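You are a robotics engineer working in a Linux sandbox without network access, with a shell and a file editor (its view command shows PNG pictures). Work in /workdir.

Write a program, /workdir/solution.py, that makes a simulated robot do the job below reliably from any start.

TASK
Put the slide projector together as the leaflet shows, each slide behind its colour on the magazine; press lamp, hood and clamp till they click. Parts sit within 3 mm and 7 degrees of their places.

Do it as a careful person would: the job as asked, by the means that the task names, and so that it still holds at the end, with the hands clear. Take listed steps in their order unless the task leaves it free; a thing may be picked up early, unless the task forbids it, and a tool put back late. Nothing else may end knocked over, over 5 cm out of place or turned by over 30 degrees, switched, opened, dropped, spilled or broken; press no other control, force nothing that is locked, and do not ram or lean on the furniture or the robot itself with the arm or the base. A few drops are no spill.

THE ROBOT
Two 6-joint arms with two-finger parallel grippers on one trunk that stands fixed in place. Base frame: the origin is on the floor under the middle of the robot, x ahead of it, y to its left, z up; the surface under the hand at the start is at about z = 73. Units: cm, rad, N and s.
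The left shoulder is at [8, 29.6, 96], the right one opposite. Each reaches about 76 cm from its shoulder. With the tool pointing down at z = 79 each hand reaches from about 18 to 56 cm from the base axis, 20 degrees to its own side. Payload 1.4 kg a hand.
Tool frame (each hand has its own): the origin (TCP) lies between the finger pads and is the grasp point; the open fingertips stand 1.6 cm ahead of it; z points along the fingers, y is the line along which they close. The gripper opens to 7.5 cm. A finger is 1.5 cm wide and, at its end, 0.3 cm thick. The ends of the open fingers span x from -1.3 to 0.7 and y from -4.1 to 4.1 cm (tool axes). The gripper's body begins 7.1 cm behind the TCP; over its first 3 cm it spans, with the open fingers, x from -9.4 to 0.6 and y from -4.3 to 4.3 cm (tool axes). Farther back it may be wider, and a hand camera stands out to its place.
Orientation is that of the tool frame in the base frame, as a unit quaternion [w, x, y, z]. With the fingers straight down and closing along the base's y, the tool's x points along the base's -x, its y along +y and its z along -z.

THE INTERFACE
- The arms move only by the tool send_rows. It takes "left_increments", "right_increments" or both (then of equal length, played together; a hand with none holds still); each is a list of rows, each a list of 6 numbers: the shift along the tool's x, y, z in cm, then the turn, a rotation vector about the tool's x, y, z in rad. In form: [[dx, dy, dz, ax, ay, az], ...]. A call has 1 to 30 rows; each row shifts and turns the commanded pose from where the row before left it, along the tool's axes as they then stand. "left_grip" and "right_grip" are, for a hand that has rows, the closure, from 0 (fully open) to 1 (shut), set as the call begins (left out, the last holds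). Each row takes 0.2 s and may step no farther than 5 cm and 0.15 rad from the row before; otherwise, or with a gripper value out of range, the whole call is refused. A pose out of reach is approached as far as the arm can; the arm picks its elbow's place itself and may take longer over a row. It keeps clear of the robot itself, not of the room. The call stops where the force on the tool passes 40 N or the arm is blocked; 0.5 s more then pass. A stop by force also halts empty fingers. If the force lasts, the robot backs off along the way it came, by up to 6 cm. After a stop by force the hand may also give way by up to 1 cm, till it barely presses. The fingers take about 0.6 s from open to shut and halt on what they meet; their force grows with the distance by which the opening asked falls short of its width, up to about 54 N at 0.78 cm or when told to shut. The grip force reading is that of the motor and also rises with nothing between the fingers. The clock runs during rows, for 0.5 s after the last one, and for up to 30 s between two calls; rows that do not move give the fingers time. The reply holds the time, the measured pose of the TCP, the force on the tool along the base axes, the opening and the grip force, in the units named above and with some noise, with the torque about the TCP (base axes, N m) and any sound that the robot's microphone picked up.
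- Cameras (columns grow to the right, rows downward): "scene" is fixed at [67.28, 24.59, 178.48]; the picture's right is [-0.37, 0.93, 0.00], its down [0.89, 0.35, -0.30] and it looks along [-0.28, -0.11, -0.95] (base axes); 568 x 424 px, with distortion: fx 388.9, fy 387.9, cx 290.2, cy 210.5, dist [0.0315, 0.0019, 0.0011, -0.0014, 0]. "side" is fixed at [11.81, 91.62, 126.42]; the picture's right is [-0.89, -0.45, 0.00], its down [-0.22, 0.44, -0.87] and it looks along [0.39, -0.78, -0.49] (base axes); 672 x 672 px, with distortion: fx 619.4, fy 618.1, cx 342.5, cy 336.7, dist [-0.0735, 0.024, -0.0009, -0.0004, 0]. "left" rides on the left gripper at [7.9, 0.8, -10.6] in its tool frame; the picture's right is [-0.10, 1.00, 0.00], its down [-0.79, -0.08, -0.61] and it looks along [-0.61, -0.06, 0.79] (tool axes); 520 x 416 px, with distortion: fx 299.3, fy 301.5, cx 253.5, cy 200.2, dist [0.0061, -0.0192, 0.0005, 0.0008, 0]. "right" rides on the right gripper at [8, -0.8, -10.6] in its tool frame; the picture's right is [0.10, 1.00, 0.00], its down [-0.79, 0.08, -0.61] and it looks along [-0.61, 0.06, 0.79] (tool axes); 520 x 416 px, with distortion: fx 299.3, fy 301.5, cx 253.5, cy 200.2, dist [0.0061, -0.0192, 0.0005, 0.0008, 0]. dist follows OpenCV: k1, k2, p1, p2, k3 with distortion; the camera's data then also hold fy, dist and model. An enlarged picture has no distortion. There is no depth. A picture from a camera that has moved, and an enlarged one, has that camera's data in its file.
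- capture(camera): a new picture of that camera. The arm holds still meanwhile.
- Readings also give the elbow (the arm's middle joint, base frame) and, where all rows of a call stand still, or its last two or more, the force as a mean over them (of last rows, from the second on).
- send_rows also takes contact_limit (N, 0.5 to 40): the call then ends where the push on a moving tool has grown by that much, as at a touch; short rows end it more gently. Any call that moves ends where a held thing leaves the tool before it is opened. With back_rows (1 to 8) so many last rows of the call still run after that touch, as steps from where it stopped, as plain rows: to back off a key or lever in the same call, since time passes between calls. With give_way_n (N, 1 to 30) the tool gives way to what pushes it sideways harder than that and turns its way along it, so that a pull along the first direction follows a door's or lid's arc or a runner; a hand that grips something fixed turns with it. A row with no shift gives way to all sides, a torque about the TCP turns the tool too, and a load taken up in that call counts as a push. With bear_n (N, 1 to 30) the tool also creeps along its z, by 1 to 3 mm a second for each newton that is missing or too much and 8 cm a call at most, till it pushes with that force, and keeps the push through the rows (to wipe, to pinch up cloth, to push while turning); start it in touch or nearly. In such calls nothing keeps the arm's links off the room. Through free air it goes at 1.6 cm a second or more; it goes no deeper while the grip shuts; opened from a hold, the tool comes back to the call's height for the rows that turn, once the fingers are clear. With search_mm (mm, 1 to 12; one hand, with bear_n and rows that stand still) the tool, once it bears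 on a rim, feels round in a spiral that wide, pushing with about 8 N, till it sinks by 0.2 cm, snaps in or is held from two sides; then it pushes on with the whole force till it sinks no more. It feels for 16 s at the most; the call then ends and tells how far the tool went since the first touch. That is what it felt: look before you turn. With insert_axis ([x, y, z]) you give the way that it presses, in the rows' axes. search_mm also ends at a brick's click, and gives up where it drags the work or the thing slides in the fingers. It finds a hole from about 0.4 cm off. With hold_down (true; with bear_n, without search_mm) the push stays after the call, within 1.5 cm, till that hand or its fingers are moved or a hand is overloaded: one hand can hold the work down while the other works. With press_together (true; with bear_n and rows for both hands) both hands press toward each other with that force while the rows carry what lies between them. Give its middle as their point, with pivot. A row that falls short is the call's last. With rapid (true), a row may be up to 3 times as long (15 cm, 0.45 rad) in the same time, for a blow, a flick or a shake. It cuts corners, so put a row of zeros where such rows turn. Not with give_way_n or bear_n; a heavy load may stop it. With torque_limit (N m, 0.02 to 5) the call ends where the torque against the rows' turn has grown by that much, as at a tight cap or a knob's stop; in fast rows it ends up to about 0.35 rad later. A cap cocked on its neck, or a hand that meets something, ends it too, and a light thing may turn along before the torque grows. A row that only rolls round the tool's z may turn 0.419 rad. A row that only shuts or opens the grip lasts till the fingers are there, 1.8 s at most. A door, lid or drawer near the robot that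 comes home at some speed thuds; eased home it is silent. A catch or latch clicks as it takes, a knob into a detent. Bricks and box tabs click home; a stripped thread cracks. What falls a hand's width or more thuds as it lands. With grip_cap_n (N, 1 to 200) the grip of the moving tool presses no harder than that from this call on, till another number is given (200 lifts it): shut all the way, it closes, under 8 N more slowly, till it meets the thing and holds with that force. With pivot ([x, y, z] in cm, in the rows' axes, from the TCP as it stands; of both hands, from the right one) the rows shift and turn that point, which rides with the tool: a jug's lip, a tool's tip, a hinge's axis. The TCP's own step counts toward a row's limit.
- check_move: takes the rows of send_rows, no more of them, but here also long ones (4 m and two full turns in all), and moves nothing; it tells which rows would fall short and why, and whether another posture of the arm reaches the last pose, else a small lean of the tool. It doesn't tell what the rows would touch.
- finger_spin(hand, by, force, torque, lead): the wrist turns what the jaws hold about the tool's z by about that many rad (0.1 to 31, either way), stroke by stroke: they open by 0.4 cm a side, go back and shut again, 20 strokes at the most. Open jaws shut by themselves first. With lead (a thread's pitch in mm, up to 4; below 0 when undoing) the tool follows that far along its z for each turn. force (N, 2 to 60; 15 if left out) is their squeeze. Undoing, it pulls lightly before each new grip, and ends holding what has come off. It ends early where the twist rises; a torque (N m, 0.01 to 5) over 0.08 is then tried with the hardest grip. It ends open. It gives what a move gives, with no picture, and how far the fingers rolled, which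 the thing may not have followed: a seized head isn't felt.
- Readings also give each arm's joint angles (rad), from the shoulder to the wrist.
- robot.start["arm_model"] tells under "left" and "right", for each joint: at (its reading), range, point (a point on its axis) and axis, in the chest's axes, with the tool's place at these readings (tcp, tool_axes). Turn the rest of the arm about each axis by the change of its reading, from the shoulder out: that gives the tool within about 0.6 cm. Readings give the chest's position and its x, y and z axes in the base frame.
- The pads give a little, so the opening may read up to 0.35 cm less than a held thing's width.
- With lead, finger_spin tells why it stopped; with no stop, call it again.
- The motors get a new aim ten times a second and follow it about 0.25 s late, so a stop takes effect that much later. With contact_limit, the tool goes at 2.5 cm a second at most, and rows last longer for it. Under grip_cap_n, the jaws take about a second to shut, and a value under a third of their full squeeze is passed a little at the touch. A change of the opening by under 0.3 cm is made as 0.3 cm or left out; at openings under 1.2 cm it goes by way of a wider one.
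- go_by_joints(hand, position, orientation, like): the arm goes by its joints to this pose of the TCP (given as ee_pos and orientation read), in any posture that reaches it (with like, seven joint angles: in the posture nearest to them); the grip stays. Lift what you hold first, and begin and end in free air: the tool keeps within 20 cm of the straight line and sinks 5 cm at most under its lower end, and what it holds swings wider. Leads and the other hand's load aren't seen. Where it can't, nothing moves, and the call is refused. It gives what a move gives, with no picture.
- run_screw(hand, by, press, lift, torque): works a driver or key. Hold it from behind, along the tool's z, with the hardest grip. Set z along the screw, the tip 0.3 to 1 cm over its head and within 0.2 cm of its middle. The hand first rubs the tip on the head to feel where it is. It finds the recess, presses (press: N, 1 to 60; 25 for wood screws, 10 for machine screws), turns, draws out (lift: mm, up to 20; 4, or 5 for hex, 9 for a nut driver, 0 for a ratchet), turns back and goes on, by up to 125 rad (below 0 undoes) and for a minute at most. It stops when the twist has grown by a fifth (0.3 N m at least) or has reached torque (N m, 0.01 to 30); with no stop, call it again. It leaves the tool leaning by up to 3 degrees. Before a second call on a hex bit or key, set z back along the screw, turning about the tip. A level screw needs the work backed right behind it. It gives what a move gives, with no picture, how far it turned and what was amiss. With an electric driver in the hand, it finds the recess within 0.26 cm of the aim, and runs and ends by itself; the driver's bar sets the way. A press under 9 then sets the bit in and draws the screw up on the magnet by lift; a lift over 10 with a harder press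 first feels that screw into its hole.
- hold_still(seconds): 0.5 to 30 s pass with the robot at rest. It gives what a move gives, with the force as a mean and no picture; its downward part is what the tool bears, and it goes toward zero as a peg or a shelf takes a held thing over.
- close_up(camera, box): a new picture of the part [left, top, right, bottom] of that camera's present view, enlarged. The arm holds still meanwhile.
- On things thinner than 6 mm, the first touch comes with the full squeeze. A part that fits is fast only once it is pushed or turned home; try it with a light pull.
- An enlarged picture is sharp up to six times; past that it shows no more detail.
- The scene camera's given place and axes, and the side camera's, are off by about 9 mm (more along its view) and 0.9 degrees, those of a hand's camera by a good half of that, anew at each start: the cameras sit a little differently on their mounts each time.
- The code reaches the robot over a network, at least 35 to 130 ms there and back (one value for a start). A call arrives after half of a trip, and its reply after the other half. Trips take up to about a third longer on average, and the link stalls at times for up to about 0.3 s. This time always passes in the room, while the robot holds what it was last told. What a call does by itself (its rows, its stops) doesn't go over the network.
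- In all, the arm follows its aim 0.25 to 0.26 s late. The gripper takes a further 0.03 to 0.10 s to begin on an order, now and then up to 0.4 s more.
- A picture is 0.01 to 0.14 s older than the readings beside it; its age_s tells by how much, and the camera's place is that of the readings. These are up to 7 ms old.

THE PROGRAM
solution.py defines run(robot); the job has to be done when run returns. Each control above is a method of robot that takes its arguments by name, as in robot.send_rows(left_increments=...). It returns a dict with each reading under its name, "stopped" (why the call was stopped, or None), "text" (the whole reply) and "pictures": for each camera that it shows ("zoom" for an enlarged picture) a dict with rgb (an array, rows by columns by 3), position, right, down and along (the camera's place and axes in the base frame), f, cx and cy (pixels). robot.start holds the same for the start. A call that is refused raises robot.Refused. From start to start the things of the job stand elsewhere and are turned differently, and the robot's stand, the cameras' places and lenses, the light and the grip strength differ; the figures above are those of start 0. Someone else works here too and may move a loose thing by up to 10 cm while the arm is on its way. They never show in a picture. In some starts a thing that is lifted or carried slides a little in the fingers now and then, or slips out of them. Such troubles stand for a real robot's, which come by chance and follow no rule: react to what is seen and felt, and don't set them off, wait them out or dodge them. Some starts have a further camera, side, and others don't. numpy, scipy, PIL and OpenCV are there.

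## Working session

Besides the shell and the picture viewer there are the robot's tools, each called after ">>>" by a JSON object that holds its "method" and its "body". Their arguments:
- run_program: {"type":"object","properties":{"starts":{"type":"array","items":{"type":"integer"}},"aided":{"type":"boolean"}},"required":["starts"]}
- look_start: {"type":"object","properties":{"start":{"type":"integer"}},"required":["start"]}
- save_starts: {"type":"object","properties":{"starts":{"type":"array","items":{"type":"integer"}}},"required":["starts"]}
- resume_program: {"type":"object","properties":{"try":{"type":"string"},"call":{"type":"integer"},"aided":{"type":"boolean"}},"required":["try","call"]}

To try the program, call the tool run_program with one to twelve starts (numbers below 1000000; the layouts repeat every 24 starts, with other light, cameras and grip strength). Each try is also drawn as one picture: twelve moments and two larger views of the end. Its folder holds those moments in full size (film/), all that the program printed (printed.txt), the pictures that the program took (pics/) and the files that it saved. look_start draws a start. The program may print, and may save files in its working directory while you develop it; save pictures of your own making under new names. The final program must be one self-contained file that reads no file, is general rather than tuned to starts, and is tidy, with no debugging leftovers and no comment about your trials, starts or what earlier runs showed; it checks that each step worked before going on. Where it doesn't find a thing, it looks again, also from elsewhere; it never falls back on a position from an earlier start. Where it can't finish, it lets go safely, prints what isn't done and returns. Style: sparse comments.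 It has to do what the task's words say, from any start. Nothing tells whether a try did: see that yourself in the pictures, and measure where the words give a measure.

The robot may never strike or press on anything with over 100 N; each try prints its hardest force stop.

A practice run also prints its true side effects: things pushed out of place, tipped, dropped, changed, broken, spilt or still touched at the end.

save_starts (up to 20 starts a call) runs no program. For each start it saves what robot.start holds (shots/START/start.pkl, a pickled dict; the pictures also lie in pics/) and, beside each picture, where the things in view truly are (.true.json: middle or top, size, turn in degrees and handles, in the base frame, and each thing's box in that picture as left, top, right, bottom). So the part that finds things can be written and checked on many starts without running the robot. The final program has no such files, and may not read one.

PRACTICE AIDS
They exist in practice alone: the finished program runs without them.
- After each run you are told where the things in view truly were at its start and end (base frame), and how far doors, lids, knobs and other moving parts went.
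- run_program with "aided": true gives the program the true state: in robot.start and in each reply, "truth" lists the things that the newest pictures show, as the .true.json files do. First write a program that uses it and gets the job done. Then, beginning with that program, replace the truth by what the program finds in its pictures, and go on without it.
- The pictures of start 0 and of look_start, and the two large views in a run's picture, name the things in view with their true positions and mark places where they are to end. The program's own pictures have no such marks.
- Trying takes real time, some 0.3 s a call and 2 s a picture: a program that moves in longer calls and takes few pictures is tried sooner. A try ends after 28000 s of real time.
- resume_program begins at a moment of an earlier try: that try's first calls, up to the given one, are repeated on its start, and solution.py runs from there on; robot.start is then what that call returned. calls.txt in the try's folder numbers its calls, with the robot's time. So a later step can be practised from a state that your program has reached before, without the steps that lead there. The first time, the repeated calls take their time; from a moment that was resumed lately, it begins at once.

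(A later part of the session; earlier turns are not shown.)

```bash
cd /workdir && cat src/plan.py
```

```text
DOWN = np.diag([-1.0, 1, -1])


def hand_points():
    """Points on the hand: place at zero opening, the side of the finger they move with, and the room they need."""
    out = []
    for z in [*np.arange(1.55, -3, -0.38), *np.arange(-3.5, -7, -0.9)]:
        back, thick = np.interp(-z, [-1.55, 5.3], [-0.6, -9.4]), np.interp(-z, [-1.55, 1.1, 5.3], [0.3, 0.8, 2.4])
        for x in np.linspace(0.7, back, int((0.7 - back) / (0.4 if z > -3 else 1.0)) + 2):
            room = 0.13 + 0.06 * max(-z, 0)
            out += [(x, s * y, z, s, room) for s in SIGNS for y in (max(-0.03 * z, 0), thick)]
    out += [(x, y, z, 0, 0.7) for x in np.linspace(-9.4, 0.7, 6) for y in np.linspace(-4.3, 4.3, 6) for z in (-7.1, -9)]
    out += [(x - 4.4, y, z, 0, 0.9) for z, r in ((-11, 3.2), (-13.5, 3.2), (-16, 4), (-18.5, 4.2), (-21, 4.2), (-25, 4)) for x, y in circle(r, n=10)]
    out += [(x, 0, -12.4, 0, 1.2) for x in (0, 2, 4, 6)] + [(-9.3, y, -11, 0, 0.7) for y in (-1.6, 1.6)]
    out += [(8.7 + x, y, -12.1 + z, 0, 0.6) for x, z in circle(1.5, n=4) for y in (-1.8, 0, 1.8)]
    out = np.array(out)
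    out = out[bunched(out[:, :3] + np.outer(out[:, 3], 9 * EY))]
    return out[:, :3], out[:, 3], out[:, 4]


HAND, FINGER_SIDE, ROOM = hand_points()
PAD = (FINGER_SIDE != 0) & (np.abs(HAND[:, 1]) < 0.06) & (HAND[:, 2] > -1.5)
HULL = HAND[ConvexHull(HAND).vertices]


def hand_at(opening):
    return HAND + np.outer(FINGER_SIDE * opening / 2, EY)


def clearance(T, points, room, scene, limit=0.3):
    """For each pose, the least distance from the table and from the things that its points keep beyond their room; exact up to limit."""
    T, fill = np.float32(T).reshape(-1, 4, 4), np.minimum(np.arange(-(-len(points) // BUNCH) * BUNCH), len(points) - 1).reshape(-1, BUNCH)
    points, room = np.float32(points)[fill], np.broadcast_to(np.float32(room), len(points))[fill]
    middle = (points.min(1) + points.max(1)) / 2
    size = (np.linalg.norm(points - middle[:, None], axis=2) + room).max(1) + limit
    centres, least = middle @ T[:, :3, :3].transpose(0, 2, 1) + T[:, None, :3, 3], np.full(len(T), limit, np.float32)
    i, j = np.nonzero(centres[..., 2] < TOP + size)
    np.minimum.at(least, i, ((points[j] @ T[i, 2, :3, None])[..., 0] + T[i, 2, 3:] - TOP - room[j]).min(1))
    i, j = np.nonzero((centres[..., 2] < TOP + 14 + size) & (least > -1)[:, None])
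    low, high = (centres[i, j] - size[j, None]).T.copy(), (centres[i, j] + size[j, None]).T.copy()
    for model, pose in scene:
        corners = apply(pose, model.corners)
        k = np.flatnonzero(np.all([(high[n] > corners[:, n].min()) & (low[n] < corners[:, n].max()) for n in range(3)], 0))
        if len(k):
            gaps = model.distance(apply(inv(pose), centres[i[k], j[k]]))
            k = k[(gaps < size[j[k]] + 0.1) & (least[i[k]] > -0.1)]
            local = np.float32(inv(pose)) @ T[i[k]]
            P = points[j[k]] @ local[:, :3, :3].transpose(0, 2, 1) + local[:, None, :3, 3]
            np.minimum.at(least, i[k], (model.distance(P) - room[j[k]]).min(1))
    return least


def raised(T, way):
    out = T.copy()
    out[..., :3, 3] += way
    return out


def way_out(T):
    """The direction in which open fingers leave a part: between straight up and straight back."""
    y, z = T[..., :3, 1], T[..., :3, 2]
    return unit(EZ - y * y[..., 2:] - z)


class Grasps:
    """The ways of holding one kind of part: tool poses in the part's frame, with width and cost."""

    def __init__(self, poses, widths, costs):
        self.poses, self.widths, self.costs = map(np.array, (poses, widths, costs))

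    @classmethod
    def around(cls, model, families):
        """Each family is a closing axis, a width, points on the part, spots on the pads that meet them, and a cost."""
        poses, widths, costs = [], [], []
        for axis, width, anchors, spots, cost in families:
            first = np.cross(axis, EZ if abs(axis[2]) < 0.5 else EX)
            zs = [rot(axis, a) @ first for a in np.radians(np.arange(0, 360, 7.5))]
            R = np.array([np.column_stack([np.cross(s * axis, z), s * axis, z]) for z in zs for s in SIGNS])
            for x, z, least, dearer in spots:
                T = np.array([frame(r, anchor - r @ [x, 0, z]) for anchor in anchors for r in R])
                gaps = model.distance(hand_at(width + 0.3) @ T[:, :3, :3].transpose(0, 2, 1) + T[:, None, :3, 3])
                touch = np.minimum(*[(gaps[:, PAD & (FINGER_SIDE == s)] < 0.28).sum(1) for s in SIGNS])
                good = ((gaps - np.where(FINGER_SIDE, 0.05, ROOM)).min(1) > 0) & (touch >= least)
                lever = np.linalg.norm(np.cross(T[:, :3, 3] + z * T[:, :3, 2] - model.centre, axis)[:, :2], axis=1)
                poses.append(T[good])
                widths.append(np.full(good.sum(), width))
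                costs.append((cost + dearer + 2.0 / np.maximum(touch, 1) + 0.04 * lever)[good])
        return cls(*map(np.concatenate, (poses, widths, costs)))


FULL, TIP, CORNERS = [(-0.2, 0.75, 5, 0)], [(0.05, 1.1, 3, 0.4)], [(0.55, 1.4, 1, 0.6), (-0.45, 1.4, 1, 0.6)]


def plate_grasps(thickness, inset, edge_cost):
    ring = [(0, y, z) for y in (-inset, 0, inset) for z in (-inset, 0, inset) if y or z]
    along, spots = (-1.6, -0.8, 0, 0.8, 1.6), FULL + TIP + CORNERS
    return [(EX, thickness, ring, FULL, 0), (EY, 5.0, [(0, 0, v) for v in along], spots, edge_cost), (EZ, 5.0, [(0, v, 0) for v in along], spots, edge_cost)]


def spins(axis, count):
    return [turn(axis, 2 * np.pi * k / count) for k in range(count)]


FAMILIES = {
    'lamp': [(EY, 2.2, [(0, 0, z) for z in (2.6, 3.2, 3.8, 4.5)], FULL + TIP, 0), (EZ, 6.0, [(0, 0, 3.0)], FULL + TIP, 1.0)],
    'mirror': plate_grasps(0.6, 1.6, 0.6), 'filter': plate_grasps(0.4, 1.6, 0.6), 'condenser': plate_grasps(0.78, 2.0, 0),
    **{c: plate_grasps(0.3, 1.65, 1.5) for c in LABELS},
    'hood': [(EY, 2.9, [(x, 0, z) for x in (-4.1, -3, -1.8, -0.5, 1, 2.2) for z in (7.7, 8.05)], FULL + TIP, 0)],
    'lens': [(EY, 3.82, [(x, 0, 0) for x in (-1.6, -1, -0.5, 0, 0.4)], FULL + TIP, 0), (EY, 4.36, [(2.7, 0, 0)], FULL + TIP, 0.5),
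             (EY, 4.3, [(3.4, 0, 0), (-3.3, 0, 0)], FULL + TIP, 0.7)],
    'clamp': [(EY, 5.38, [(x, 0, z) for x in (-0.6, 0, 0.6) for z in (0.9, 1.6, 2.3, 3.1)], FULL, 0),
              *[(EY, 0.7, [(x, s * 2.34, z) for x in (-0.6, 0.6) for z in (0.9, 1.7)], FULL + TIP, 1) for s in SIGNS],
              (EZ, 0.64, [(x, y, 3.45) for x in (-0.6, 0.6) for y in (-1, 0, 1)], FULL + TIP, 1),
              (EZ, 3.77, [(x, s * 2.34, 1.885) for x in (-0.5, 0.5) for s in SIGNS], FULL, 1),
              (EX, 2.46, [(0, y, 3.2) for y in (-2.2, 0, 2.2)], FULL + TIP, 0.5)],
    'magazine': [(EY, 5.67, [(x, 0, 1.7) for x in (-4, -2, 0, 2, 4)], FULL, 0), (EX, 0.32, [(-5.5, y, 1.8) for y in (-0.6, 0.6)], FULL, 1.5),
                 *[(EY, 0.9, [(x, s * 2.38, 1.6) for x in (-2.25, -0.75, 0.75, 2.25)], FULL, 0.7) for s in SIGNS]],
    'projector': [(EX, 0.8, [(GATE_X, AXIS_Y + y, 8.7) for y in (-2.4, -1.2, 0, 1.2, 2.4)], FULL, 0.3), (EY, 6.4, [(GATE_X, AXIS_Y, 8.2)], FULL, 0)]}
SQUARE = [a @ b for a in spins(EX, 4) for b in spins(EZ, 2)]
ALIKE = {'lamp': spins(EZ, 36), 'lens': spins(EX, 36), 'mirror': spins(EX, 4), 'filter': SQUARE, 'condenser': SQUARE, 'clamp': spins(EZ, 2),
         'hood': [np.eye(4)], 'magazine': [np.eye(4)], **{c: [a @ b for a in spins(EX, 2) for b in spins(EZ, 2)] for c in LABELS}}
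ROUND = {'lamp': EZ, 'lens': EX}
STANDS = {'lamp': [turn(EY, np.pi / 2)], 'lens': [np.eye(4)], 'hood': [np.eye(4)], 'magazine': [np.eye(4)],
          'condenser': [*spins(EX, 4), *spins(EY, 4)[1::2]], 'clamp': spins(EY, 4), **{c: spins(EY, 4)[1::2] for c in ('mirror', 'filter', *LABELS)}}
HOLDERS = {'mirror': ('optics tray', [-7.5]), 'filter': ('optics tray', [7.5]), 'condenser': ('optics tray', [-2.5, 2.5]),
           **{c: ('slide tray', [x for x, _ in SLIDE_HOLDERS]) for c in LABELS}}
PICK_GAP, DROP_GAP, BACK_OFF, REGRASP = 0.45, 0.28, 5.0, 2.5


@lru_cache(None)
def grasps_of(kind):
    return Grasps.around(MODELS[kind], FAMILIES[kind])


def ease(arm, T, lift):
    """The cost of working at tool poses: infinite out of reach, least upright and well within it."""
    q, spare, free = arm.solve(T)
    cost = np.full(len(T), np.inf)
    k = np.flatnonzero((spare > 0.5) & (free > 0.06))
    for way in (lift * EZ, BACK_OFF * way_out(T[k])) if len(k) else ():
        _, more_spare, more_free = arm.solve(raised(T[k], way))
        spare[k], free[k] = np.minimum(spare[k], more_spare + 0.3), np.minimum(free[k], more_free + 0.02)
    tips = T[:, :2, 3:] + T[:, :2, :3] @ np.array([arm.kin.wrist, (10, 0, -12), (0, 0, 1.5)]).T - arm.kin.base[:2, None]
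    k = (spare > 0.5) & (free > 0.06) & (tips[:, 0, 0] > 8) & (np.linalg.norm(tips, axis=1) > [15, 13, 16]).all(1)
    cost[k] = (np.maximum(1.2 - spare / 3, 0) ** 2 + np.maximum(1 - free / 0.25, 0) ** 2 + 2.0 * (1 + T[:, 2, 2]) ** 2 + 0.5 * (1 + T[:, 2, 2]))[k]
    return cost


class Station:
    """Like poses of a part at one place, with the cost of each grasp there, by arm, in the best of them."""

    def __init__(self, kind, poses, gaps=PICK_GAP, extra=0.0, holder=None, stops=(1.0,), skews=0.0):
        self.model, self.poses, self.holder, self.stops = MODELS[kind], np.array(poses), holder, stops
        self.gaps, self.extra, self.skews = [np.broadcast_to(x, len(poses)) for x in (gaps, extra, skews)]

    def estimate(self, arms, grasps):
        """Costs by arm, pose and grasp, with nothing in the way but the table."""
        T = (self.poses[:, None] @ grasps.poses).reshape(-1, 4, 4)
        cost, k = np.full((len(arms), len(T)), np.inf), np.flatnonzero(T[:, 2, 2] < -0.3)
        k = k[(T[k, 2, :3] @ HULL.T).min(1) + T[k, 2, 3] > TOP - 0.15]
        cost[:, k] = [ease(arm, T[k], max(self.stops[0] + 1, 3)) for arm in arms] if len(k) else 0
        return cost.reshape(len(arms), len(self.poses), -1) + self.extra[:, None]

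    def rate(self, arms, scene, grasps, itself=(), leeway=0.0):
        T = (self.poses[:, None] @ grasps.poses).reshape(-1, 4, 4)
        opening = np.minimum(grasps.widths + 2 * self.gaps[:, None], 7.5).ravel()
        cost = self.estimate(arms, grasps).reshape(len(arms), -1)
        for width in np.unique(opening):
            k, least = np.flatnonzero((opening == width) & np.isfinite(cost).any(0)), NEAR
            for back, up in ((0, 0.2), (1.2, 0), (2.8, 0), (BACK_OFF, 0), (0, 2.5)):
                least = np.minimum(least, clearance(raised(T[k], back * way_out(T[k]) + up * EZ), hand_at(width), ROOM - leeway, [*scene, *itself * (up < 1)]))
                cost[:, k[least <= 0]] = np.inf
                k, least = k[least > 0], least[least > 0]
            cost[:, k] += 0.8 * np.maximum(1 - least / 0.3, 0)
        cost = cost.reshape(len(arms), len(self.poses), -1)
        self.grasps, self.cost, self.best = grasps, cost.min(1), cost.argmin(1)
        return self

    def tool(self, a, g):
        k = self.best[a, g]
        return self.poses[k] @ self.grasps.poses[g], min(self.grasps.widths[g] + 2 * self.gaps[k], 7.5)


def lying(thing):
    """The pose of a thing; a round one is spun so that its y axis is level."""
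    T, axis = thing.pose, ROUND.get(thing.kind)
    level = np.cross(EZ, T[:3, :3] @ axis) if axis is not None else np.zeros(3)
    return T @ frame(Rot.align_vectors([axis, unit(level) @ T[:3, :3]], [axis, EY])[0].as_matrix()) if np.linalg.norm(level) > 0.3 else T


def twists(kind):
    return [turn(ROUND[kind], a) for a in np.radians([0, 25, -25, 180, 155, 205])] if kind in ROUND else [np.eye(4)]


def swung(thing, angle):
    return shift(thing.centre) @ turn(EZ, angle) @ shift(-thing.centre) @ lying(thing)


def start_station(thing, rough):
    """Where a part is taken; if rough, also with the fingers barely open, or askew so that they turn it as they close."""
    poses = [lying(thing) @ S for S in (ALIKE[thing.kind] if thing.kind in ROUND else [np.eye(4)])]
    ways = [(T, PICK_GAP, 0, 0) for T in poses] + [(T, 0.24, 1.0, 0) for T in poses if rough]
    if rough and thing.parent is None:
        ways += [(swung(thing, s * a) @ S, 0.5 + 3 * a, 1.5 + 4 * a * a, s * a) for a in np.radians([12, 24, 36, 48]) for s in SIGNS for S in twists(thing.kind)]
    poses, gaps, extra, skews = zip(*ways)
    return Station(thing.kind, poses, gaps, extra, skews=skews)


def resting(model, R, P):
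    return frame(R, P - [*(R @ model.centre)[:2], (model.points @ R[2]).min()])


def on_table(world, P, margin):
    return cv2.pointPolygonTest(np.float32(world.outline[:, :2]), (float(P[0]), float(P[1])), True) > margin


def free_spots(world, thing, scene, count=8):
    """Level places, well inside the table or a tray, that are far from everything and handy for an arm."""
    size = np.sort(thing.model.high.max(0) - thing.model.centre)[1]
    ring = np.column_stack([circle(size + 0.3, n=8), np.zeros(8)])
    spots = [(x, y, level) for x in np.arange(27, 64, 2.0) for y in np.arange(-58, 74, 2.0) for level in [world.level([x, y, TOP])]
             if on_table(world, (x, y), size + 3) and (world.level(ring + [x, y, TOP]) == level).all()]
    T, room = np.array([shift(p) for p in spots]), np.zeros(len(spots))
    for radius in [0.4 * size, *(size + np.arange(0, 8))]:
        points = np.array([(x, y, z + 0.25 * max(radius - size, 0)) for x, y in circle(radius, n=int(4 * radius) + 4) for z in (0.7, 2.5)])
        free = clearance(T, points, 0.55, scene) > 0
        T, room = (T[free], room[free]) if radius <= size + 0.1 else (T, room + free * (room >= radius - size - 1.1))
    spots, chosen = T[:, :3, 3], []
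    for n, arm in enumerate(world.arms):
        reach = np.linalg.norm(spots[:, :2] - arm.kin.base[:2], axis=1)
        for P in spots[np.argsort(np.maximum(reach - 50, 0) ** 2 / 25 + np.maximum(34 - reach, 0) + 0.08 * np.linalg.norm(spots - thing.centre, axis=1) - room)]:
            if len(chosen) < count * (n + 1) and all(np.linalg.norm(P - Q) > 5 for Q in chosen):
                chosen.append(P)
    return chosen


def rests(world, thing, scene):
    """Stations at which a part can be put down to be taken anew."""
    kind, model, skin, out = thing.kind, thing.model, thing.model.skin(0.8), []
    for P in free_spots(world, thing, scene):
        poses = np.array([resting(model, (heading @ S)[:3, :3], P) for S in STANDS[kind] for heading in spins(EZ, 18)])
        room = clearance(raised(poses, 1.0 * EZ), skin, 0.8, scene)
        far = 0.015 * np.linalg.norm(P - thing.centre) + 1.0 * (P[2] > TOP + BOARD + 1)
        for T in poses[room > 0]:
            if (world.level(apply(T, 0.3 * model.centre + 0.7 * model.corners)) == P[2]).all():
                out.append(Station(kind, [T @ S for S in twists(kind)], extra=far))
    tray, places = HOLDERS.get(kind, (None, ()))
    for x in places if tray in world.things else ():
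        T = world[tray].pose @ shift(x, HOLDER_Y, BOARD + 2.5)
        if clearance(raised(T, 1.0 * EZ), skin, 0.5, world.scene([thing, world[tray]]))[0] > 0:
            out += [Station(kind, [T @ S], DROP_GAP, 0.5, world[tray], (1.9,)) for S in (ALIKE[kind] if kind == 'condenser' else SQUARE)]
    return out


class Move:
    """One pick and place: the arm, the grasp, the two stations and the cost of all that is still to do."""

    def __init__(self, a, g, first, second, cost):
        self.a, self.g, self.first, self.second, self.cost = a, g, first, second, cost


def cheapest(cost):
    return np.unravel_index(cost.argmin(), cost.shape)


def shortlist(grasps, stations, ends):
    """For each turn of the tool, the grasps that best suit a way of resting together with another one or with an end."""
    ways = {tuple(s.poses[0][2, :3].round(1)): s for s in stations}.values()
    T = [s.poses[:, None] @ grasps.poses for s in ways]
    low = [(P[..., 2, :3] @ HULL.T).min(-1) + P[..., 2, 3] - (s.model.points @ s.poses[0][2, :3]).min() - s.poses[0][2, 3] for s, P in zip(ways, T)]
    stands = [np.where((h > -0.05) & (P[..., 2, 2] < -0.3), 3 * np.maximum(0.3 - h, 0), np.inf).min(0) for h, P in zip(low, T)]
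    turns = np.unique(np.column_stack([grasps.poses[:, :3, 1:3].reshape(-1, 6), grasps.widths]).round(2) + 0.0, axis=0, return_inverse=True)[1].ravel()
    wanted = []
    for first, second in product(stands, [*stands, *ends]):
        cost = first + second + grasps.costs
        order = np.argsort(cost)[:np.isfinite(cost).sum()]
        wanted.append(order[np.unique(turns[order], return_index=True)[1]])
    return np.unique(np.concatenate(wanted))


def connect(world, thing, start, goal, scene, leeway=0.0):
    """The first move of the cheapest way between two rated stations, with up to two rests in between."""
    arms, grasps = world.arms, start.grasps
    taking, leaving = start.cost + grasps.costs, goal.cost + grasps.costs
    a, g = cheapest(taking + goal.cost)
    direct = Move(a, g, start, goal, taking[a, g] + goal.cost[a, g])
    if direct.cost <= taking.min() + leaving.min() + REGRASP:
        return direct
    stations = rests(world, thing, scene)
    if not stations:
        return direct
    wanted = shortlist(grasps, stations, [*start.cost, *goal.cost])
    some = Grasps(grasps.poses[wanted], grasps.widths[wanted], grasps.costs[wanted])
    cost, rated = np.float32([s.estimate(arms, some).min(1) for s in stations]), set()
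    while True:
        holding, waiting = [leaving[:, wanted]], []
        for _ in range(2):
            waiting.append((cost + holding[-1]).min((1, 2)) + REGRASP)
            holding.append((cost + waiting[-1][:, None, None]).min(0) + some.costs)
        level, a, g = cheapest(total := np.array(holding[1:]) + start.cost[:, wanted])
        if total.min() >= direct.cost - 0.2:
            return direct
        path = [(cost[:, a, g] + waiting[level]).argmin()]
        if level:
            path.append((cost[(slice(None), *cheapest(cost[path[0]] + holding[1]))] + waiting[0]).argmin())
        if rated.issuperset(path):
            return Move(a, wanted[g], start, stations[path[0]].rate(arms, scene, grasps, (), leeway), total.min())
        for k in set(path) - rated:
            cost[k] = stations[k].rate(arms, scene, some, (), leeway).cost
            rated.add(k)


def plan_pick(world, thing, goal, bias):
    """How to take a part on its way to a goal; bias gives extra costs by arm and grasp."""
    arms, scene, grasps = world.arms, world.scene([thing]), grasps_of(thing.kind)
    goal.rate(arms, scene, grasps)
    for rough in (False, True):
        start = start_station(thing, rough).rate(arms, scene, grasps, [(thing.model, thing.pose)])
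        start.cost += bias
        move = connect(world, thing, start, goal, scene)
        if move.cost < 11:
            break
    return move


def in_hand(world, thing, more=None):
    """A station that allows only the present hold, which comes first among its grasps."""
    arm, start = thing.parent, Station(thing.kind, [thing.pose])
    parts = [Grasps([inv(thing.local)], [arm.width], [0]), *([more] if more else [])]
    start.grasps = Grasps(*[np.concatenate([getattr(g, k) for g in parts]) for k in ('poses', 'widths', 'costs')])
    start.cost = np.full((2, len(start.grasps.poses)), np.inf)
    start.cost[world.arms.index(arm), 0] = 0
    return start


def plan_rest(world, thing):
    """The easiest place to put a held part down."""
    a, start, scene = world.arms.index(thing.parent), in_hand(world, thing), world.scene([thing])
    moves = [Move(a, 0, start, s, s.rate(world.arms, scene, start.grasps, (), 0.2).cost[a, 0]) for s in rests(world, thing, scene)]
    return min(moves, key=lambda move: move.cost, default=Move(a, 0, start, start, np.inf))


def plan_place(world, thing, goal, firm):
    """Where to take a part as it now lies in the hand; straight to the goal only if the hold is firm."""
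    start, scene = in_hand(world, thing, grasps_of(thing.kind)), world.scene([thing])
    goal.rate(world.arms, scene, start.grasps, (), 0.1).cost[:, 0] += 0 if firm else np.inf
    move = connect(world, thing, start, goal, scene, 0.1)
    return move if np.isfinite(move.cost) else plan_rest(world, thing)


# Where the hands work on the projector: the line along which they close, their points, and their most lean.
WORK = {'filter': (EX, [(-11, AXIS_Y, 9), (-0.6, AXIS_Y, 9)], 40), 'hood': (EY, [(HOOD_X, AXIS_Y, 12), (HOOD_X, AXIS_Y, 17)], 24),
        'clamp': (EY, [(CRADLE_X, AXIS_Y, 8), (CRADLE_X, AXIS_Y, 10)], 40), 'magazine': (EY, [(*WELL, 6)], 32),
        'red': (EX, [(-3.5, WELL[1], 9), (5.5, WELL[1], 9)], 40)}


def plan_pull(world, done):
    """The way along the table that would bring the projector within easier reach, if one is worth it."""
    projector = world['projector']
    steps = np.array([(-x, y, 0) for x in np.arange(0, 22.0) for y in np.arange(-10, 11, 2.0)])
    along = lambda ways: raised(np.tile(projector.pose, (len(ways), 1, 1)), ways)
    cost = 0.05 * np.linalg.norm(steps, axis=1) + 0.7 * steps.any(1)
    for name in set(WORK) - set(done):
        axis, points, most = WORK[name]
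        turns = [rot(axis, a) @ rot(EZ, np.pi * (k + axis[0] / 2)) @ DOWN for a in np.radians(np.arange(-most, most + 1, 8)) for k in (0, 1)]
        T = along(steps)[:, None, None] @ np.array([[frame(R, P) for P in points] for R in turns])
        strains = np.array([ease(arm, T.reshape(-1, 4, 4), 3).reshape(T.shape[:3]).max(2).min(1) for arm in world.arms])
        strains[np.argmax([np.linalg.norm(arm.kin.base - world.things.get(name, projector).centre) for arm in world.arms])] += 1.2
        cost += np.minimum(strains.min(0), 4)
    corners, scene = rectangle(-13.2, 13.2, -8.5, 8.5), world.scene([projector, *world.riders(projector)])
    rim = np.vstack([lift(np.linspace(a, b, 36), z) for a, b in zip(corners, np.roll(corners, 1, 0)) for z in (0.6, 2.4)])
    for step in steps[np.argsort(cost)]:
        if not step.any():
            return None
        path = along(np.outer(np.linspace(0, 1, 20), step))
        room = clearance(path, rim, 0, scene, 0.55)
        if room.min() > room[0] - 0.12 and room[5:].min() > 0.05 and all(on_table(world, P, 0.5) for P in apply(path[-1], lift(corners, 0))):
            return step


def plan_haul(world, step, bias):
    """How to hold the projector for a pull."""
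    projector, grasps = world['projector'], grasps_of('projector')
    start = Station('projector', [projector.pose]).rate(world.arms, world.scene([projector]), grasps, [(projector.model, projector.pose)])
    end = Station('projector', [raised(projector.pose, step)]).rate(world.arms, world.scene([projector, *world.riders(projector)]), grasps)
    cost = start.cost + end.cost + grasps.costs + bias
    return Move(*cheapest(cost), start, end, cost.min())
```

```bash
cd /workdir && cat src/debug.py && cat brief.sh tr.sh build.sh && ls runs/022_start59 && ls v | head -50 && ls shots | head
```

```text
# ---- development only ----
import pickle, time, traceback
np.set_printoptions(precision=2, suppress=True, linewidth=200)

_print, OUT, TAIL = print, open('trace.txt', 'w'), []
def print(*a, **k):
    _print(*a, **k, file=OUT, flush=True)
    text = ' '.join(map(str, a))
    if not text.startswith(' ') and text: TAIL.append(text[-200:].replace('\n', ' | '))

class Logged:
    def __init__(self, robot):
        self.robot, self.start, self.Refused, self.n, self.last = robot, robot.start, robot.Refused, 0, robot.start
        self.add('start', {}, robot.start)
    def add(self, name, args, r):
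        d = {k: v for k, v in r.items() if k != 'pictures'}
        d['pictures'] = {c: {k: v for k, v in p.items() if k != 'rgb'} for c, p in r.get('pictures', {}).items()}
        if not REPLAY:
            with open('log.pkl', 'ab') as f:
                pickle.dump((name, args, d), f)
    def __getattr__(self, name):
        def call(**k):
            self.n += 1
            r = getattr(self.robot, name)(**k)
            self.add(name, k, r); self.last = r if 'clock' in r else self.last
            if name == 'send_rows':
                h = 'left' if 'left_increments' in k else 'right'
                extra = [l[:230] for l in r['text'].split('\n') if not l.startswith(('left_', 'right_', 'clock', 'chest', 'left joints allow', 'right joints allow'))]
                print(f"    #{self.n} t={r['clock']} {h[0]} n={len(k[h + '_increments'])} {r[h + '_ee_pos']} F{r[h + '_wrist_force']} op={r[h + '_opening']}/{r[h + '_grasp_force']}", r['stopped'] or '', *extra)
            return r
        return call

def traced(cls, name, show, after=None):
    plain = getattr(cls, name)
    def wrapper(self, *a, **k):
        text = show(self, *a, **k)
        if text: print(text)
        out = plain(self, *a, **k)
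        if after: print(after(self, out, *a, **k))
        return out
    setattr(cls, name, wrapper)

_confirm = World.confirm
def confirm(self, view, camera, thing, suspect=False):
    before, rel = thing.local, inv(camera.pose) @ thing.pose
    r = _confirm(self, view, camera, thing, suspect)
    d = difference(inv(camera.pose) @ thing.pose, rel)
    print(f"{'  *' if suspect else '   '}{thing.name[:9]}{'' if r.good else '?' if r.fair else '!!'} {r.support:.2f}/{r.count}/c{r.cost:.0f} d={np.linalg.norm(d[:3]):.2f},{np.degrees(np.linalg.norm(d[3:])):.1f}", end='\n' if suspect else ';')
    return r
World.confirm = confirm
def note_view(self, view):
    if not REPLAY:
        with open('views.pkl', 'ab') as f:
            pickle.dump((LOG.n, view.pose, {n: t.pose for n, t in self.things.items()}, [(a.pose, a.opening) for a in self.arms]), f)
_observe = World.observe
def observe(self, view, camera, focus=None):
    print(f'    @{LOG.n} {camera.parent.side[0] if camera.parent else "top"}', end='')
    r = _observe(self, view, camera, focus)
    if not focus: print()
    note_view(self, view)
    return r
World.observe = observe
_stock = World.take_stock
def take_stock(self, survey, fitted=()):
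    before = {n: t.centre for n, t in self.things.items()}
    print(f'  stock @{LOG.n}')
    _stock(self, survey, fitted)
    note_view(self, survey.view)
    if not REPLAY: cv2.imwrite(f'stock{LOG.n}.jpg', survey.view.rgb[:, :, ::-1]); pickle.dump((survey.view.f, survey.view.c), open(f'stock{LOG.n}.pkl', 'wb'))
    news = [f'{n}{t.centre.round(1)}' for n, t in self.things.items() if before and (n not in before or np.linalg.norm(before[n] - t.centre) > 1)]
    print(('' if before else ' ') + 'found', *news, 'missing', [n for n in (*SEATS, *LABELS, 'projector', 'slide tray', 'optics tray', 'leaflet') if n not in self.things])
World.take_stock = take_stock
def shown(plan):
    def wrapper(world, thing, *a):
        t = time.process_time(); m = plan(world, thing, *a)
        tilt = lambda st: np.degrees(np.arccos(-st.tool(m.a, m.g)[0][2, 2])) if hasattr(st, 'best') and np.isfinite(m.cost) else 0
        k = m.first.best[m.a, m.g] if hasattr(m.first, 'best') else 0
        print(f"  {plan.__name__} {'LR'[m.a]} g={m.g} w={m.first.grasps.widths[m.g]:.2f} cost={m.cost:.2f} skew={np.degrees(m.first.skews[k]):.0f} tilts {tilt(m.first):.0f}>{tilt(m.second):.0f}", '' if not a or m.second is a[0] else f'via {m.second.poses[0][:3, 3]} up {m.second.poses[0][2, :3]}', f'{time.process_time() - t:.1f}s')
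        return m
    return wrapper
plan_pick, plan_place, plan_haul = map(shown, (plan_pick, plan_place, plan_haul))
for _n in ('approach', 'close_on', 'open_and_leave', 'post_witness', 'set_in', 'search', 'finish'):
    traced(Job, _n, lambda self, *a, _n=_n, **k: f'  {_n} (call {LOG.n})')
traced(Job, 'press', lambda self, *a: '  press', lambda self, out, t, c: f'  clicked {out}' if out else f'no click {t.name}')
traced(Job, 'in_seat', lambda self, *a: '', lambda self, out, t, p: f'  in_seat {out} {self.misfit(t)} {(inv(self.world[self.seats[t.name].holder].pose) @ t.pose)[:3, 3]}')
traced(Job, 'read_labels', lambda self: '  labels', lambda self, out: f'  labels {list(self.seats)[9:]}')
traced(Job, 'fit_part', lambda self, name: f' == {name} (call {LOG.n}, t={LOG.last["clock"]})')
_feel = Body.feel
def feel(self, arm, T):
    _feel(self, arm, T)
    if self.load(arm): print('    feel left', (arm.pose - T)[:3, 3])
Body.feel = feel
_bear = Body.bear
def bear(self, arm, T, force):
    _bear(self, arm, T, force)
    print('    bear', (arm.pose - T)[:3, 3])
Body.bear = bear

_run, REPLAY = run, False
def run(robot):
    global LOG
    LOG = Logged(robot)
    try:
        _run(LOG)
    except Exception:
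        print(traceback.format_exc())
    print(f'cpu {time.process_time():.0f} calls {LOG.n}')
    OUT.close()
    _print(*TAIL[:-3][:8], *TAIL[-3:], sep='\n')
#!/bin/bash
# brief.sh RUN [from-regex]
awk "/${2:-.}/{f=1} f" runs/$1/trace.txt | grep -v '^    ' | grep -v '^  \(approach\|close_on\|set_in\|post_w\|open_and\|\*\|press\|in_seat False \[ *[0-9][0-9]\|stock\)' | awk '{k=$1 $2 $3; if (k!=p) print; p=k}' | cut -c1-170
#!/bin/bash
# tr.sh RUN 'from-regex' lines [width] : detailed trace from a line on
awk "/$2/{f=1} f" runs/$1/trace.txt | head -$3 | cut -c1-${4:-200}
#!/bin/bash
# build.sh [dev|final] [extra file]
cd /workdir
cat src/kin.py src/shape.py src/models.py src/see.py src/find.py src/world.py src/plan.py src/act.py src/job.py > build.py
[ "$1" != final ] && cat src/debug.py $2 >> build.py
python -c "import ast;ast.parse(open('/workdir/build.py').read())" && cp build.py solution.py && wc -l solution.py
calls.txt
film.png
log.pkl
printed.txt
solution.py
stock251.jpg
stock251.pkl
stock268.jpg
stock268.pkl
stock280.jpg
stock280.pkl
stock304.jpg
stock304.pkl
stock316.jpg
stock316.pkl
stock328.jpg
stock328.pkl
stock344.jpg
stock344.pkl
stock356.jpg
stock356.pkl
stock368.jpg
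stock368.pkl
stock380.jpg
stock380.pkl
stock392.jpg
stock392.pkl
stock408.jpg
stock408.pkl
stock421.jpg
stock421.pkl
stock433.jpg
stock433.pkl
stock449.jpg
stock449.pkl
stock9.jpg
stock9.pkl
trace.txt
views.pkl
a.png
a1.png
a2.png
b.png
c.png
det0.pkl
det0.png
det1.pkl
det1.png
det10.pkl
det10.png
det11.pkl
det11.png
det12.pkl
det12.png
det13.pkl
det13.png
det14.pkl
det14.png
det15.pkl
det15.png
det16.pkl
det16.png
det17.pkl
det17.png
det18.pkl
det18.png
det19.pkl
det19.png
det2.pkl
det2.png
det20.pkl
det20.png
det21.pkl
det21.png
det22.pkl
det22.png
det23.pkl
det23.png
det3.pkl
det3.png
det4.pkl
det4.png
det5.pkl
det5.png
det6.pkl
det6.png
det7.pkl
det7.png
det8.pkl
0
1
10
11
12
13
14
15
16
17
```

```bash
cd /workdir && ./brief.sh 022_start59 | head -60; ./tr.sh 022_start59 '== condenser 2' 40 260
```

```text
 found missing []
 == lamp (call 23, t=50.2)
  plan_haul L g=255 w=6.40 cost=0.26 skew=0 tilts 15>15 via [44.68  6.6  72.97] up [-0.  0.  1.] 1.5s
  plan_pick L g=242 w=2.20 cost=4.63 skew=0 tilts 7>8 via [52.5 43.4 74.1] up [-1.  0.  0.] 1.2s
  plan_place L g=0 w=2.09 cost=4.39 skew=0 tilts 0>7 via [52.5 43.4 74.1] up [-1.  0.  0.] 0.9s
  plan_haul L g=253 w=6.40 cost=0.23 skew=0 tilts 8>8 via [45.37  7.03 72.96] up [-0.  0.  1.] 0.0s
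  plan_pick L g=105 w=2.20 cost=1.09 skew=0 tilts 30>60  0.3s
  plan_place L g=0 w=2.12 cost=0.99 skew=0 tilts 0>61  0.1s
  in_seat True [0.03 0.16 0.5 ] [-8.1   3.98  3.16]
no click lamp
  plan_pick R g=211 w=2.20 cost=0.23 skew=0 tilts 23>22  0.4s
  plan_place R g=0 w=2.12 cost=0.12 skew=0 tilts 0>21  0.2s
  in_seat True [0.02 0.17 0.7 ] [-8.12  4.    3.17]
  clicked True
  in_seat True [0.01 0.1  0.52] [-8.14  4.    3.1 ]
 == mirror (call 183, t=391.1)
  plan_pick L g=1186 w=5.00 cost=1.20 skew=0 tilts 38>38  0.1s
  plan_place L g=0 w=4.93 cost=0.21 skew=0 tilts 0>39  0.0s
  in_seat True [ 0.03 -0.02  0.86] [-11.03   3.99   6.28]
 == condenser 1 (call 215, t=461.9)
  plan_pick L g=571 w=5.00 cost=0.49 skew=0 tilts 23>23  0.1s
  plan_place L g=0 w=4.93 cost=0.19 skew=0 tilts 0>22  0.1s
  in_seat True [ 0.02 -0.03  1.48] [-5.02  4.01  6.27]
 == condenser 2 (call 239, t=505.0)
  plan_pick L g=148 w=0.78 cost=0.33 skew=0 tilts 8>8  0.2s
the condenser 2 is not where it was
found condenser 2[55.9  0.  76.8] missing []
  plan_pick R g=1601 w=5.00 cost=12.27 skew=-24 tilts 30>30 via [35.   -6.   73.75] up [-1.  0.  0.] 8.3s
  plan_pick L g=0 w=0.78 cost=inf skew=0 tilts 0>0  0.3s
the condenser 2 is not where it was
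found condenser 2[49.3  2.1 78.1] missing []
  in_seat False [ 3.73 -1.2  48.47] [-4.04  2.54  5.1 ]
  plan_pick L g=574 w=5.00 cost=4.00 skew=0 tilts 41>8 via [37.  -4.  75.5] up [0. 0. 1.] 2.0s
the condenser 2 is not where it was
found condenser 2[49.3  2.2 78.1] missing []
  in_seat False [ 3.69 -1.16 51.6 ] [-3.99  2.54  5.14]
  plan_pick R g=572 w=5.00 cost=3.83 skew=0 tilts 37>15 via [49.  -8.  75.5] up [0. 0. 1.] 2.0s
  plan_pick L g=1426 w=5.00 cost=6.77 skew=0 tilts 36>52 via [49.  38.  76.3] up [0. 0. 1.] 2.8s
  plan_pick L g=2654 w=5.00 cost=5.51 skew=0 tilts 59>38 via [37.  -4.  75.5] up [ 0. -1. -0.] 4.1s
the fingers did not close on the condenser 2
found missing []
  in_seat False [ 3.65  0.31 83.6 ] [-4.25  3.94  6.61]
  plan_pick R g=1428 w=5.00 cost=5.52 skew=0 tilts 52>45 via [37.  -4.  75.5] up [0. 0. 1.] 3.0s
the condenser 2 is not where it was
found condenser 2[49.   2.2 76.8] missing []
  in_seat False [ 3.36 -2.46 89.09] [-3.65  2.59  3.84]
  plan_pick L g=1607 w=5.00 cost=12.03 skew=-12 tilts 5>8 via [ 37.   -10.    73.75] up [-1.  0.  0.] 5.2s
the condenser 2 is not where it was
found condenser 2[55.9  0.1 76.8] missing []
  plan_pick L g=1048 w=5.00 cost=7.73 skew=12 tilts 61>30 via [37.  -8.  75.5] up [0. 0. 1.] 2.2s
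  plan_pick L g=0 w=0.78 cost=inf skew=0 tilts 0>0  0.3s
the condenser 2 is not where it was
found condenser 2[49.2  2.2 78.1] missing []
  in_seat False [ 3.55 -1.15 51.83] [-3.83  2.53  5.15]
  plan_pick R g=572 w=5.00 cost=3.90 skew=0 tilts 37>15 via [49.  -8.  75.5] up [0. 0. 1.] 2.5s
the condenser 2 is not where it was
found condenser 2[49.3  2.2 78.1] missing []
  in_seat False [ 3.61 -1.15 55.04] [-3.89  2.53  5.15]
  plan_pick R g=572 w=5.00 cost=3.96 skew=0 tilts 40>15 via [49.  -8.  75.5] up [0. 0. 1.] 2.1s
the condenser 2 is not where it was
 == condenser 2 (call 239, t=505.0)
  in_seat False [35.59 -2.97 83.27] [  8.32 -30.46   3.37]
  approach (call 239)
  plan_pick L g=148 w=0.78 cost=0.33 skew=0 tilts 8>8  0.2s
    #240 t=509.6 l n=15 [45.73, 37.96, 85.68] F[-1.7, 0.2, 0.4] op=4.14/0.0 
    @241 l   optics tr 0.74/237/c2 d=0.33,0.4;  *condenser!! 0.01/116/c0 d=0.00,0.0
    @242 r   optics tr 0.58/382/c1 d=0.06,0.0;   hood 0.82/38/c0 d=0.01,0.0;  *condenser!! 0.06/227/c0 d=0.00,0.0
the condenser 2 is not where it was
    #243 t=514.1 l n=17 [13.48, 59.9, 101.04] F[0.6, 2.4, 1.5] op=4.14/0.1 
    #244 t=518.5 r n=19 [14.55, -61.14, 101.44] F[-0.5, -0.6, -1.2] op=7.45/0.0 
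  stock @251
  *slide tra 0.73/511/c0 d=0.03,0.0
  *optics tr 0.78/461/c0 d=0.02,0.0
  *projector 0.51/900/c0 d=0.00,0.0
found condenser 2[55.9  0.  76.8] missing []
  in_seat False [10.45 -2.51 85.03] [-10.96   2.6    3.78]
  approach (call 251)
  plan_pick R g=1601 w=5.00 cost=12.27 skew=-24 tilts 30>30 via [35.   -6.   73.75] up [-1.  0.  0.] 8.3s
    #252 t=537.4 r n=28 [56.77, 0.83, 87.31] F[-0.1, 0.3, 0.1] op=7.45/0.2 
    #253 t=539.6 r n=8 [52.82, -11.59, 90.94] F[1.1, -0.2, 0.7] op=7.45/0.1 
    @254 r   projector 0.56/687/c1 d=0.12,0.2;   optics tr 0.61/153/c0 d=0.04,0.1;  *condenser? 0.40/87/c4 d=0.81,5.1
    #255 t=541.0 r n=2 [52.47, -11.8, 90.16] F[2.0, 0.2, -0.3] op=7.45/0.0 
    @256 r   projector 0.52/807/c0 d=0.06,0.1;   optics tr 0.64/95/c1 d=0.01,0.1;  *condenser? 0.40/86/c1 d=0.04,0.4
  plan_pick L g=0 w=0.78 cost=inf skew=0 tilts 0>0  0.3s
    @257 r   projector 0.52/806/c0 d=0.01,0.0;   optics tr 0.66/79/c0 d=0.01,0.0;  *condenser? 0.37/87/c0 d=0.01,0.2
    #258 t=547.0 l n=22 [44.21, 20.46, 98.12] F[-2.0, -0.2, 0.0] op=7.49/0.0 
    @259 l   projector 0.65/722/c1 d=0.22,0.2;   slide tra 0.69/68/c1 d=0.03,0.1;  *condenser!! 0.28/50/c1 d=0.00,0.0
the condenser 2 is not where it was
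    #260 t=552.4 l n=22 [13.73, 59.76, 100.92] F[-0.4, -0.8, -0.4] op=7.49/0.1 
    #261 t=557.9 r n=24 [14.57, -61.4, 101.32] F[0.4, -1.6, -0.8] op=7.45/0.1 
  stock @268
  *slide tra 0.73/508/c0 d=0.01,0.0
  *optics tr 0.78/463/c0 d=0.01,0.0
  *projector 0.51/900/c0 d=0.01,0.0
found condenser 2[49.3  2.1 78.1] missing []
  in_seat False [ 3.73 -1.2  48.47] [-4.04  2.54  5.1 ]
  approach (call 268)
  plan_pick L g=574 w=5.00 cost=4.00 skew=0 tilts 41>8 via [37.  -4.  75.5] up [0. 0. 1.] 2.0s
    #269 t=569.9 l n=26 [46.73, 3.62, 86.13] F[-0.7, 0.5, 0.7] op=5.83/0.0 
    @270 l   projector 0.61/472/c0 d=0.13,0.1;   slide tra 0.73/137/c0 d=0.02,0.0;  *condenser!! 0.00/0/c0 d=0.00,0.0
```

```bash
cd /workdir && cat src/models.py | cut -c1-220
```

```text
COLOURS = {
    'unknown': (100, 100, 100), 'glass': (100, 100, 100), 'table': (62, 78, 66), 'wood': (134, 110, 75),
    'deck': (93, 97, 97), 'dark': (47, 47, 45), 'finger': (56, 55, 52), 'china': (178, 174, 157),
    'cream': (151, 146, 125), 'beige': (129, 116, 87), 'steel': (134, 133, 123), 'brass': (133, 105, 44),
    'bulb': (141, 138, 124), 'scarlet': (133, 63, 54), 'filter': (70, 109, 74), 'paper': (194, 188, 168),
    'red': (143, 64, 53), 'orange': (174, 105, 57), 'yellow': (175, 149, 61), 'green': (70, 105, 68),
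    'blue': (59, 78, 115), 'purple': (89, 64, 105), 'white': (172, 168, 154)}
PAINTS = {name: k for k, name in enumerate(COLOURS)}
LABELS = ('red', 'orange', 'yellow', 'green', 'blue', 'purple', 'white')
SIGNS = (-1, 1)
DECK, AXIS_Y, AXIS_Z, BOARD = 3.0, 4.0, 6.3, 0.8
SLOTS = {'mirror': (-11.0, 0.38), 'rear': (-5.0, 0.48), 'filter': (-2.8, 0.28), 'front': (-0.6, 0.48)}
SOCKET_X, HOOD_X, GATE_X, CRADLE_X, WELL = -8.1, -5.7, 2.6, 8.4, (1.0, -4.8)
OPTICS_HOLDERS = ((-7.5, 0.38), (-2.5, 0.48), (2.5, 0.48), (7.5, 0.28))
SLIDE_HOLDERS = tuple((3.0 * k, 0.23) for k in range(-3, 4))
SLIDE_SLOTS = 1.5 * np.arange(-3, 4)
HOLDER_Y, RING, LENS_REST, LENS_OFFSET = -10.5, (5.0, -0.5), (-4.55, 9.52), 0.58


def slot(x, y, half, foot, top, paint, cut):
    out = []
    for s in SIGNS:
        inner = y + s * 2.58
        out.append(bevelled(x - half - 0.26, x + half + 0.26, inner, inner + s * 0.26, foot, top, 0.2, (0, 0, cut, 0), paint))
        out += [bevelled(x + t * half, x + t * (half + 0.26), y + s * 2.15, inner, foot, top, 0.2, (cut, 0, 0, 0), paint) for t in SIGNS]
    return out


def cradle(x, y, foot, bed, top, paint):
    out = [box(x + t * 1.28, x + t * 2.11, y - 1.96, y + 1.96, foot, bed, paint) for t in SIGNS]
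    return out + [bevelled(x + t * 1.28, x + t * 2.11, y + s * 1.96, y + s * 2.71, foot, top, 0.22, (0.19, 0.19, 0.17, 0), paint)
                  for s in SIGNS for t in SIGNS]


def fence(x, y, a, b, top, paint):
    out = [bevelled(x + s * a, x + s * (a + 0.4), y - b - 0.4, y + b + 0.4, DECK, top, 0.24, (0.22, 0, 0, 0), paint) for s in SIGNS]
    return out + [bevelled(x - a, x + a, y + s * b, y + s * (b + 0.4), DECK, top, 0.24, (0, 0, 0.22, 0), paint) for s in SIGNS]


def disc(radius, level, paint, axis=2, centre=(0, 0), height=0.01):
    return lathe([(level, radius), (level + height, radius)], paint, axis, centre)


def projector_model():
    y = AXIS_Y
    out = [rounded(-13.5, 13.5, -8.8, 8.8, 0, DECK, 1.2, 0.25, 'deck', steps=6)]
    for x, half in SLOTS.values():
        out += [box(x - half, x + half, y - 2.58, y + 2.58, DECK, 3.8, 'dark'), *slot(x, y, half, DECK, 5.8, 'dark', 0.11)]
    out += [disc(1.41, DECK, 'china', 2, (SOCKET_X, y), 1.4), disc(0.95, 4.4, 'glass', 2, (SOCKET_X, y))]
    for y0, y1, z0, z1 in ((-3.2, 3.2, DECK, 4.5), (-3.2, 3.2, 8.1, 9.6), (-3.2, -1.8, 4.5, 8.1), (1.8, 3.2, 4.5, 8.1)):
        out.append(rounded(GATE_X - 0.4, GATE_X + 0.4, y + y0, y + y1, z0, z1, 0.12, 0.12, 'dark'))
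    out += cradle(CRADLE_X, y, DECK, 4.4, 6.5, 'deck')
    out += [box(CRADLE_X - 1.28, CRADLE_X + 1.28, y + s * 1.96, y + s * 2.71, DECK, 5.3, 'deck') for s in SIGNS]
    out += fence(HOOD_X, y, 6.67, 3.77, 3.6, 'deck') + fence(*WELL, 5.72, 2.9, 3.7, 'dark')
    return Model(out + [disc(0.22, DECK, 'steel', 2, (s * 12.4, v), 0.05) for s in SIGNS for v in (-7.7, -1.43)])


def magazine_model():
    a, b, inner_a, inner_b, floor = 5.66, 2.835, 5.34, 2.535, 0.375
    out = [box(-inner_a, inner_a, -inner_b, inner_b, 0, floor, 'beige')]
    for s in SIGNS:
        out.append(box(s * inner_a, s * a, -b, b, 0, 2.6, 'beige'))
        out.append(bevelled(-inner_a, inner_a, s * inner_b, s * b, 0, 2.6, 0.15, (0, 0, 0.13, 0), 'beige'))
        for k in range(8):
            x0, x1 = max(1.5 * (k - 4) + 0.2, -inner_a), min(1.5 * (k - 3) - 0.2, inner_a)
            out.append(bevelled(x0, x1, s * 1.93, s * inner_b, floor, 2.57, 0.22, (0.22 * (k > 0), 0.22 * (k < 7), 0, 0), 'beige'))
    out.append(rounded(a - 0.2, a + 1.53, -0.98, 0.98, 1.36, 2.34, 0.15, 0.15, 'dark'))
    return Model(out + [box(x - 0.6, x + 0.6, -b - 0.01, -b, 0.89, 2.3, 'unknown') for x in SLIDE_SLOTS])


def lens_model():
    return Model([disc(2.145, -3.85, 'dark', 0, height=1.1), disc(1.91, -2.75, 'steel', 0, height=4.41),
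                  disc(2.17, 1.7, 'dark', 0, height=2.15), disc(2.21, 2.46, 'scarlet', 0, height=0.31)])


def hood_model():
    vents = [box(x - 0.114, x + 0.114, s * 3.69, s * 3.7, 2.32, 5.33, 'dark') for s in SIGNS for x in -5.12 + 0.702 * np.arange(9)]
    return Model([box(-6.6, 6.6, -3.69, 3.69, 0, 6.8, 'cream'), rounded(-4.72, 2.86, -1.45, 1.45, 6.8, 8.56, 0.17, 0.17, 'dark', foot=False),
                  disc(1.89, 6.6, 'glass', 0, (0, 3.3)), *vents])


def lamp_model():
    return Model([lathe([(0, 0.63), (0.15, 0.8), (1.69, 0.8)], 'brass'),
                  lathe([(1.69, 0.82), (2.08, 1.1), (5.02, 1.1)], 'bulb', edges='outline'),
                  lathe([(5.02, 1.09), (5.34, 1.09), (5.66, 0.92), (6.0, 0.66)], 'dark', edges='outline'), disc(1.092, 5.02, 'dark')])


def clamp_model():
    legs = [bevelled(-1.23, 1.23, s * 1.99, s * 2.69, 3.13, 0, 0.3, (0.18, 0.18, 0.2, 0), 'scarlet') for s in SIGNS]
    return Model([rounded(-1.23, 1.23, -2.69, 2.69, 3.13, 3.77, 0.04, 0.12, 'scarlet', foot=False), *legs])


def plate_model(half, paint, *windows):
    return Model([box(-half, half, -2.5, 2.5, -2.5, 2.5, paint), *windows])


def tray_model(holders):
    out = [prism(rectangle(-10.74, 10.74, -15, 15, 1.0, 6), 0, BOARD, 'wood')]
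    for x, half in holders:
        out += slot(x, HOLDER_Y, half, BOARD, 2.15, 'wood', 0.01)
    if holders is OPTICS_HOLDERS:
        return Model(out + [disc(1.45, BOARD, 'wood', 2, RING, 1.3), disc(0.95, 2.1, 'glass', 2, RING)])
    return Model(out + (cradle(*LENS_REST, BOARD, 1.4, 3.3, 'wood') if holders else []))


FINGER = ((1.41, -0.51, -0.03, 0.26), (-1.09, -2.94, 0.1, 0.69), (-2.82, -4.33, 0.19, 1.36), (-4.32, -6.23, 0.27, 2.2), (-6.3, -9.4, 0.37, 2.4))


@lru_cache(64)
def finger_model(opening):
    out = [box(-9.4, 0.75, -max(opening / 2 + 2.4, 4.3), max(opening / 2 + 2.4, 4.3), -10, -6.2, 'finger', 'none'),
           lathe([(-30, 4.2), (-10, 3.6)], 'finger', 2, (-4.4, 0), 'none'), box(-1, 10.2, -2, 2, -14, -11, 'finger', 'none')]
    for s in SIGNS:
        rings = [[(x, s * (opening / 2 + y), z) for x, y in ((0.69, inner), (back, inner), (back, outer), (0.69, outer))] for z, back, inner, outer in FINGER]
        out += [Solid(rings[k:k + 2], 'finger', 'outline' if k < 3 else 'none') for k in range(4)]
    return Model(out)


BULGE = lathe([(-0.75, 0.3), (-0.64, 1.2), (-0.4, 1.9), (0.4, 1.9), (0.64, 1.2), (0.75, 0.3)], 'glass', 0)
BEAM = Model([box(8, 18.4, -50, 50, 77, 88.5, 'unknown', 'none')])
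MODELS = {
    'projector': projector_model(), 'magazine': magazine_model(), 'lens': lens_model(), 'hood': hood_model(),
    'lamp': lamp_model(), 'clamp': clamp_model(), 'condenser': plate_model(0.39, 'dark', BULGE),
    'mirror': plate_model(0.3, 'steel', disc(2.06, -0.31, 'dark', 0), disc(2.06, 0.3, 'glass', 0)),
    'filter': plate_model(0.2, 'filter', disc(2.06, -0.21, 'glass', 0, height=0.42)),
    'board': tray_model(()), 'optics tray': tray_model(OPTICS_HOLDERS), 'slide tray': tray_model(SLIDE_HOLDERS),
    'leaflet': Model([prism(np.array([[0, 0], [15.3, 0], [15.2, 26.7]]), -21.1, 21.1, 'paper', 1)]),
    **{c: plate_model(0.15, c, box(-0.16, 0.16, -1.75, 1.75, -1.16, 1.16, 'glass')) for c in LABELS}}
```

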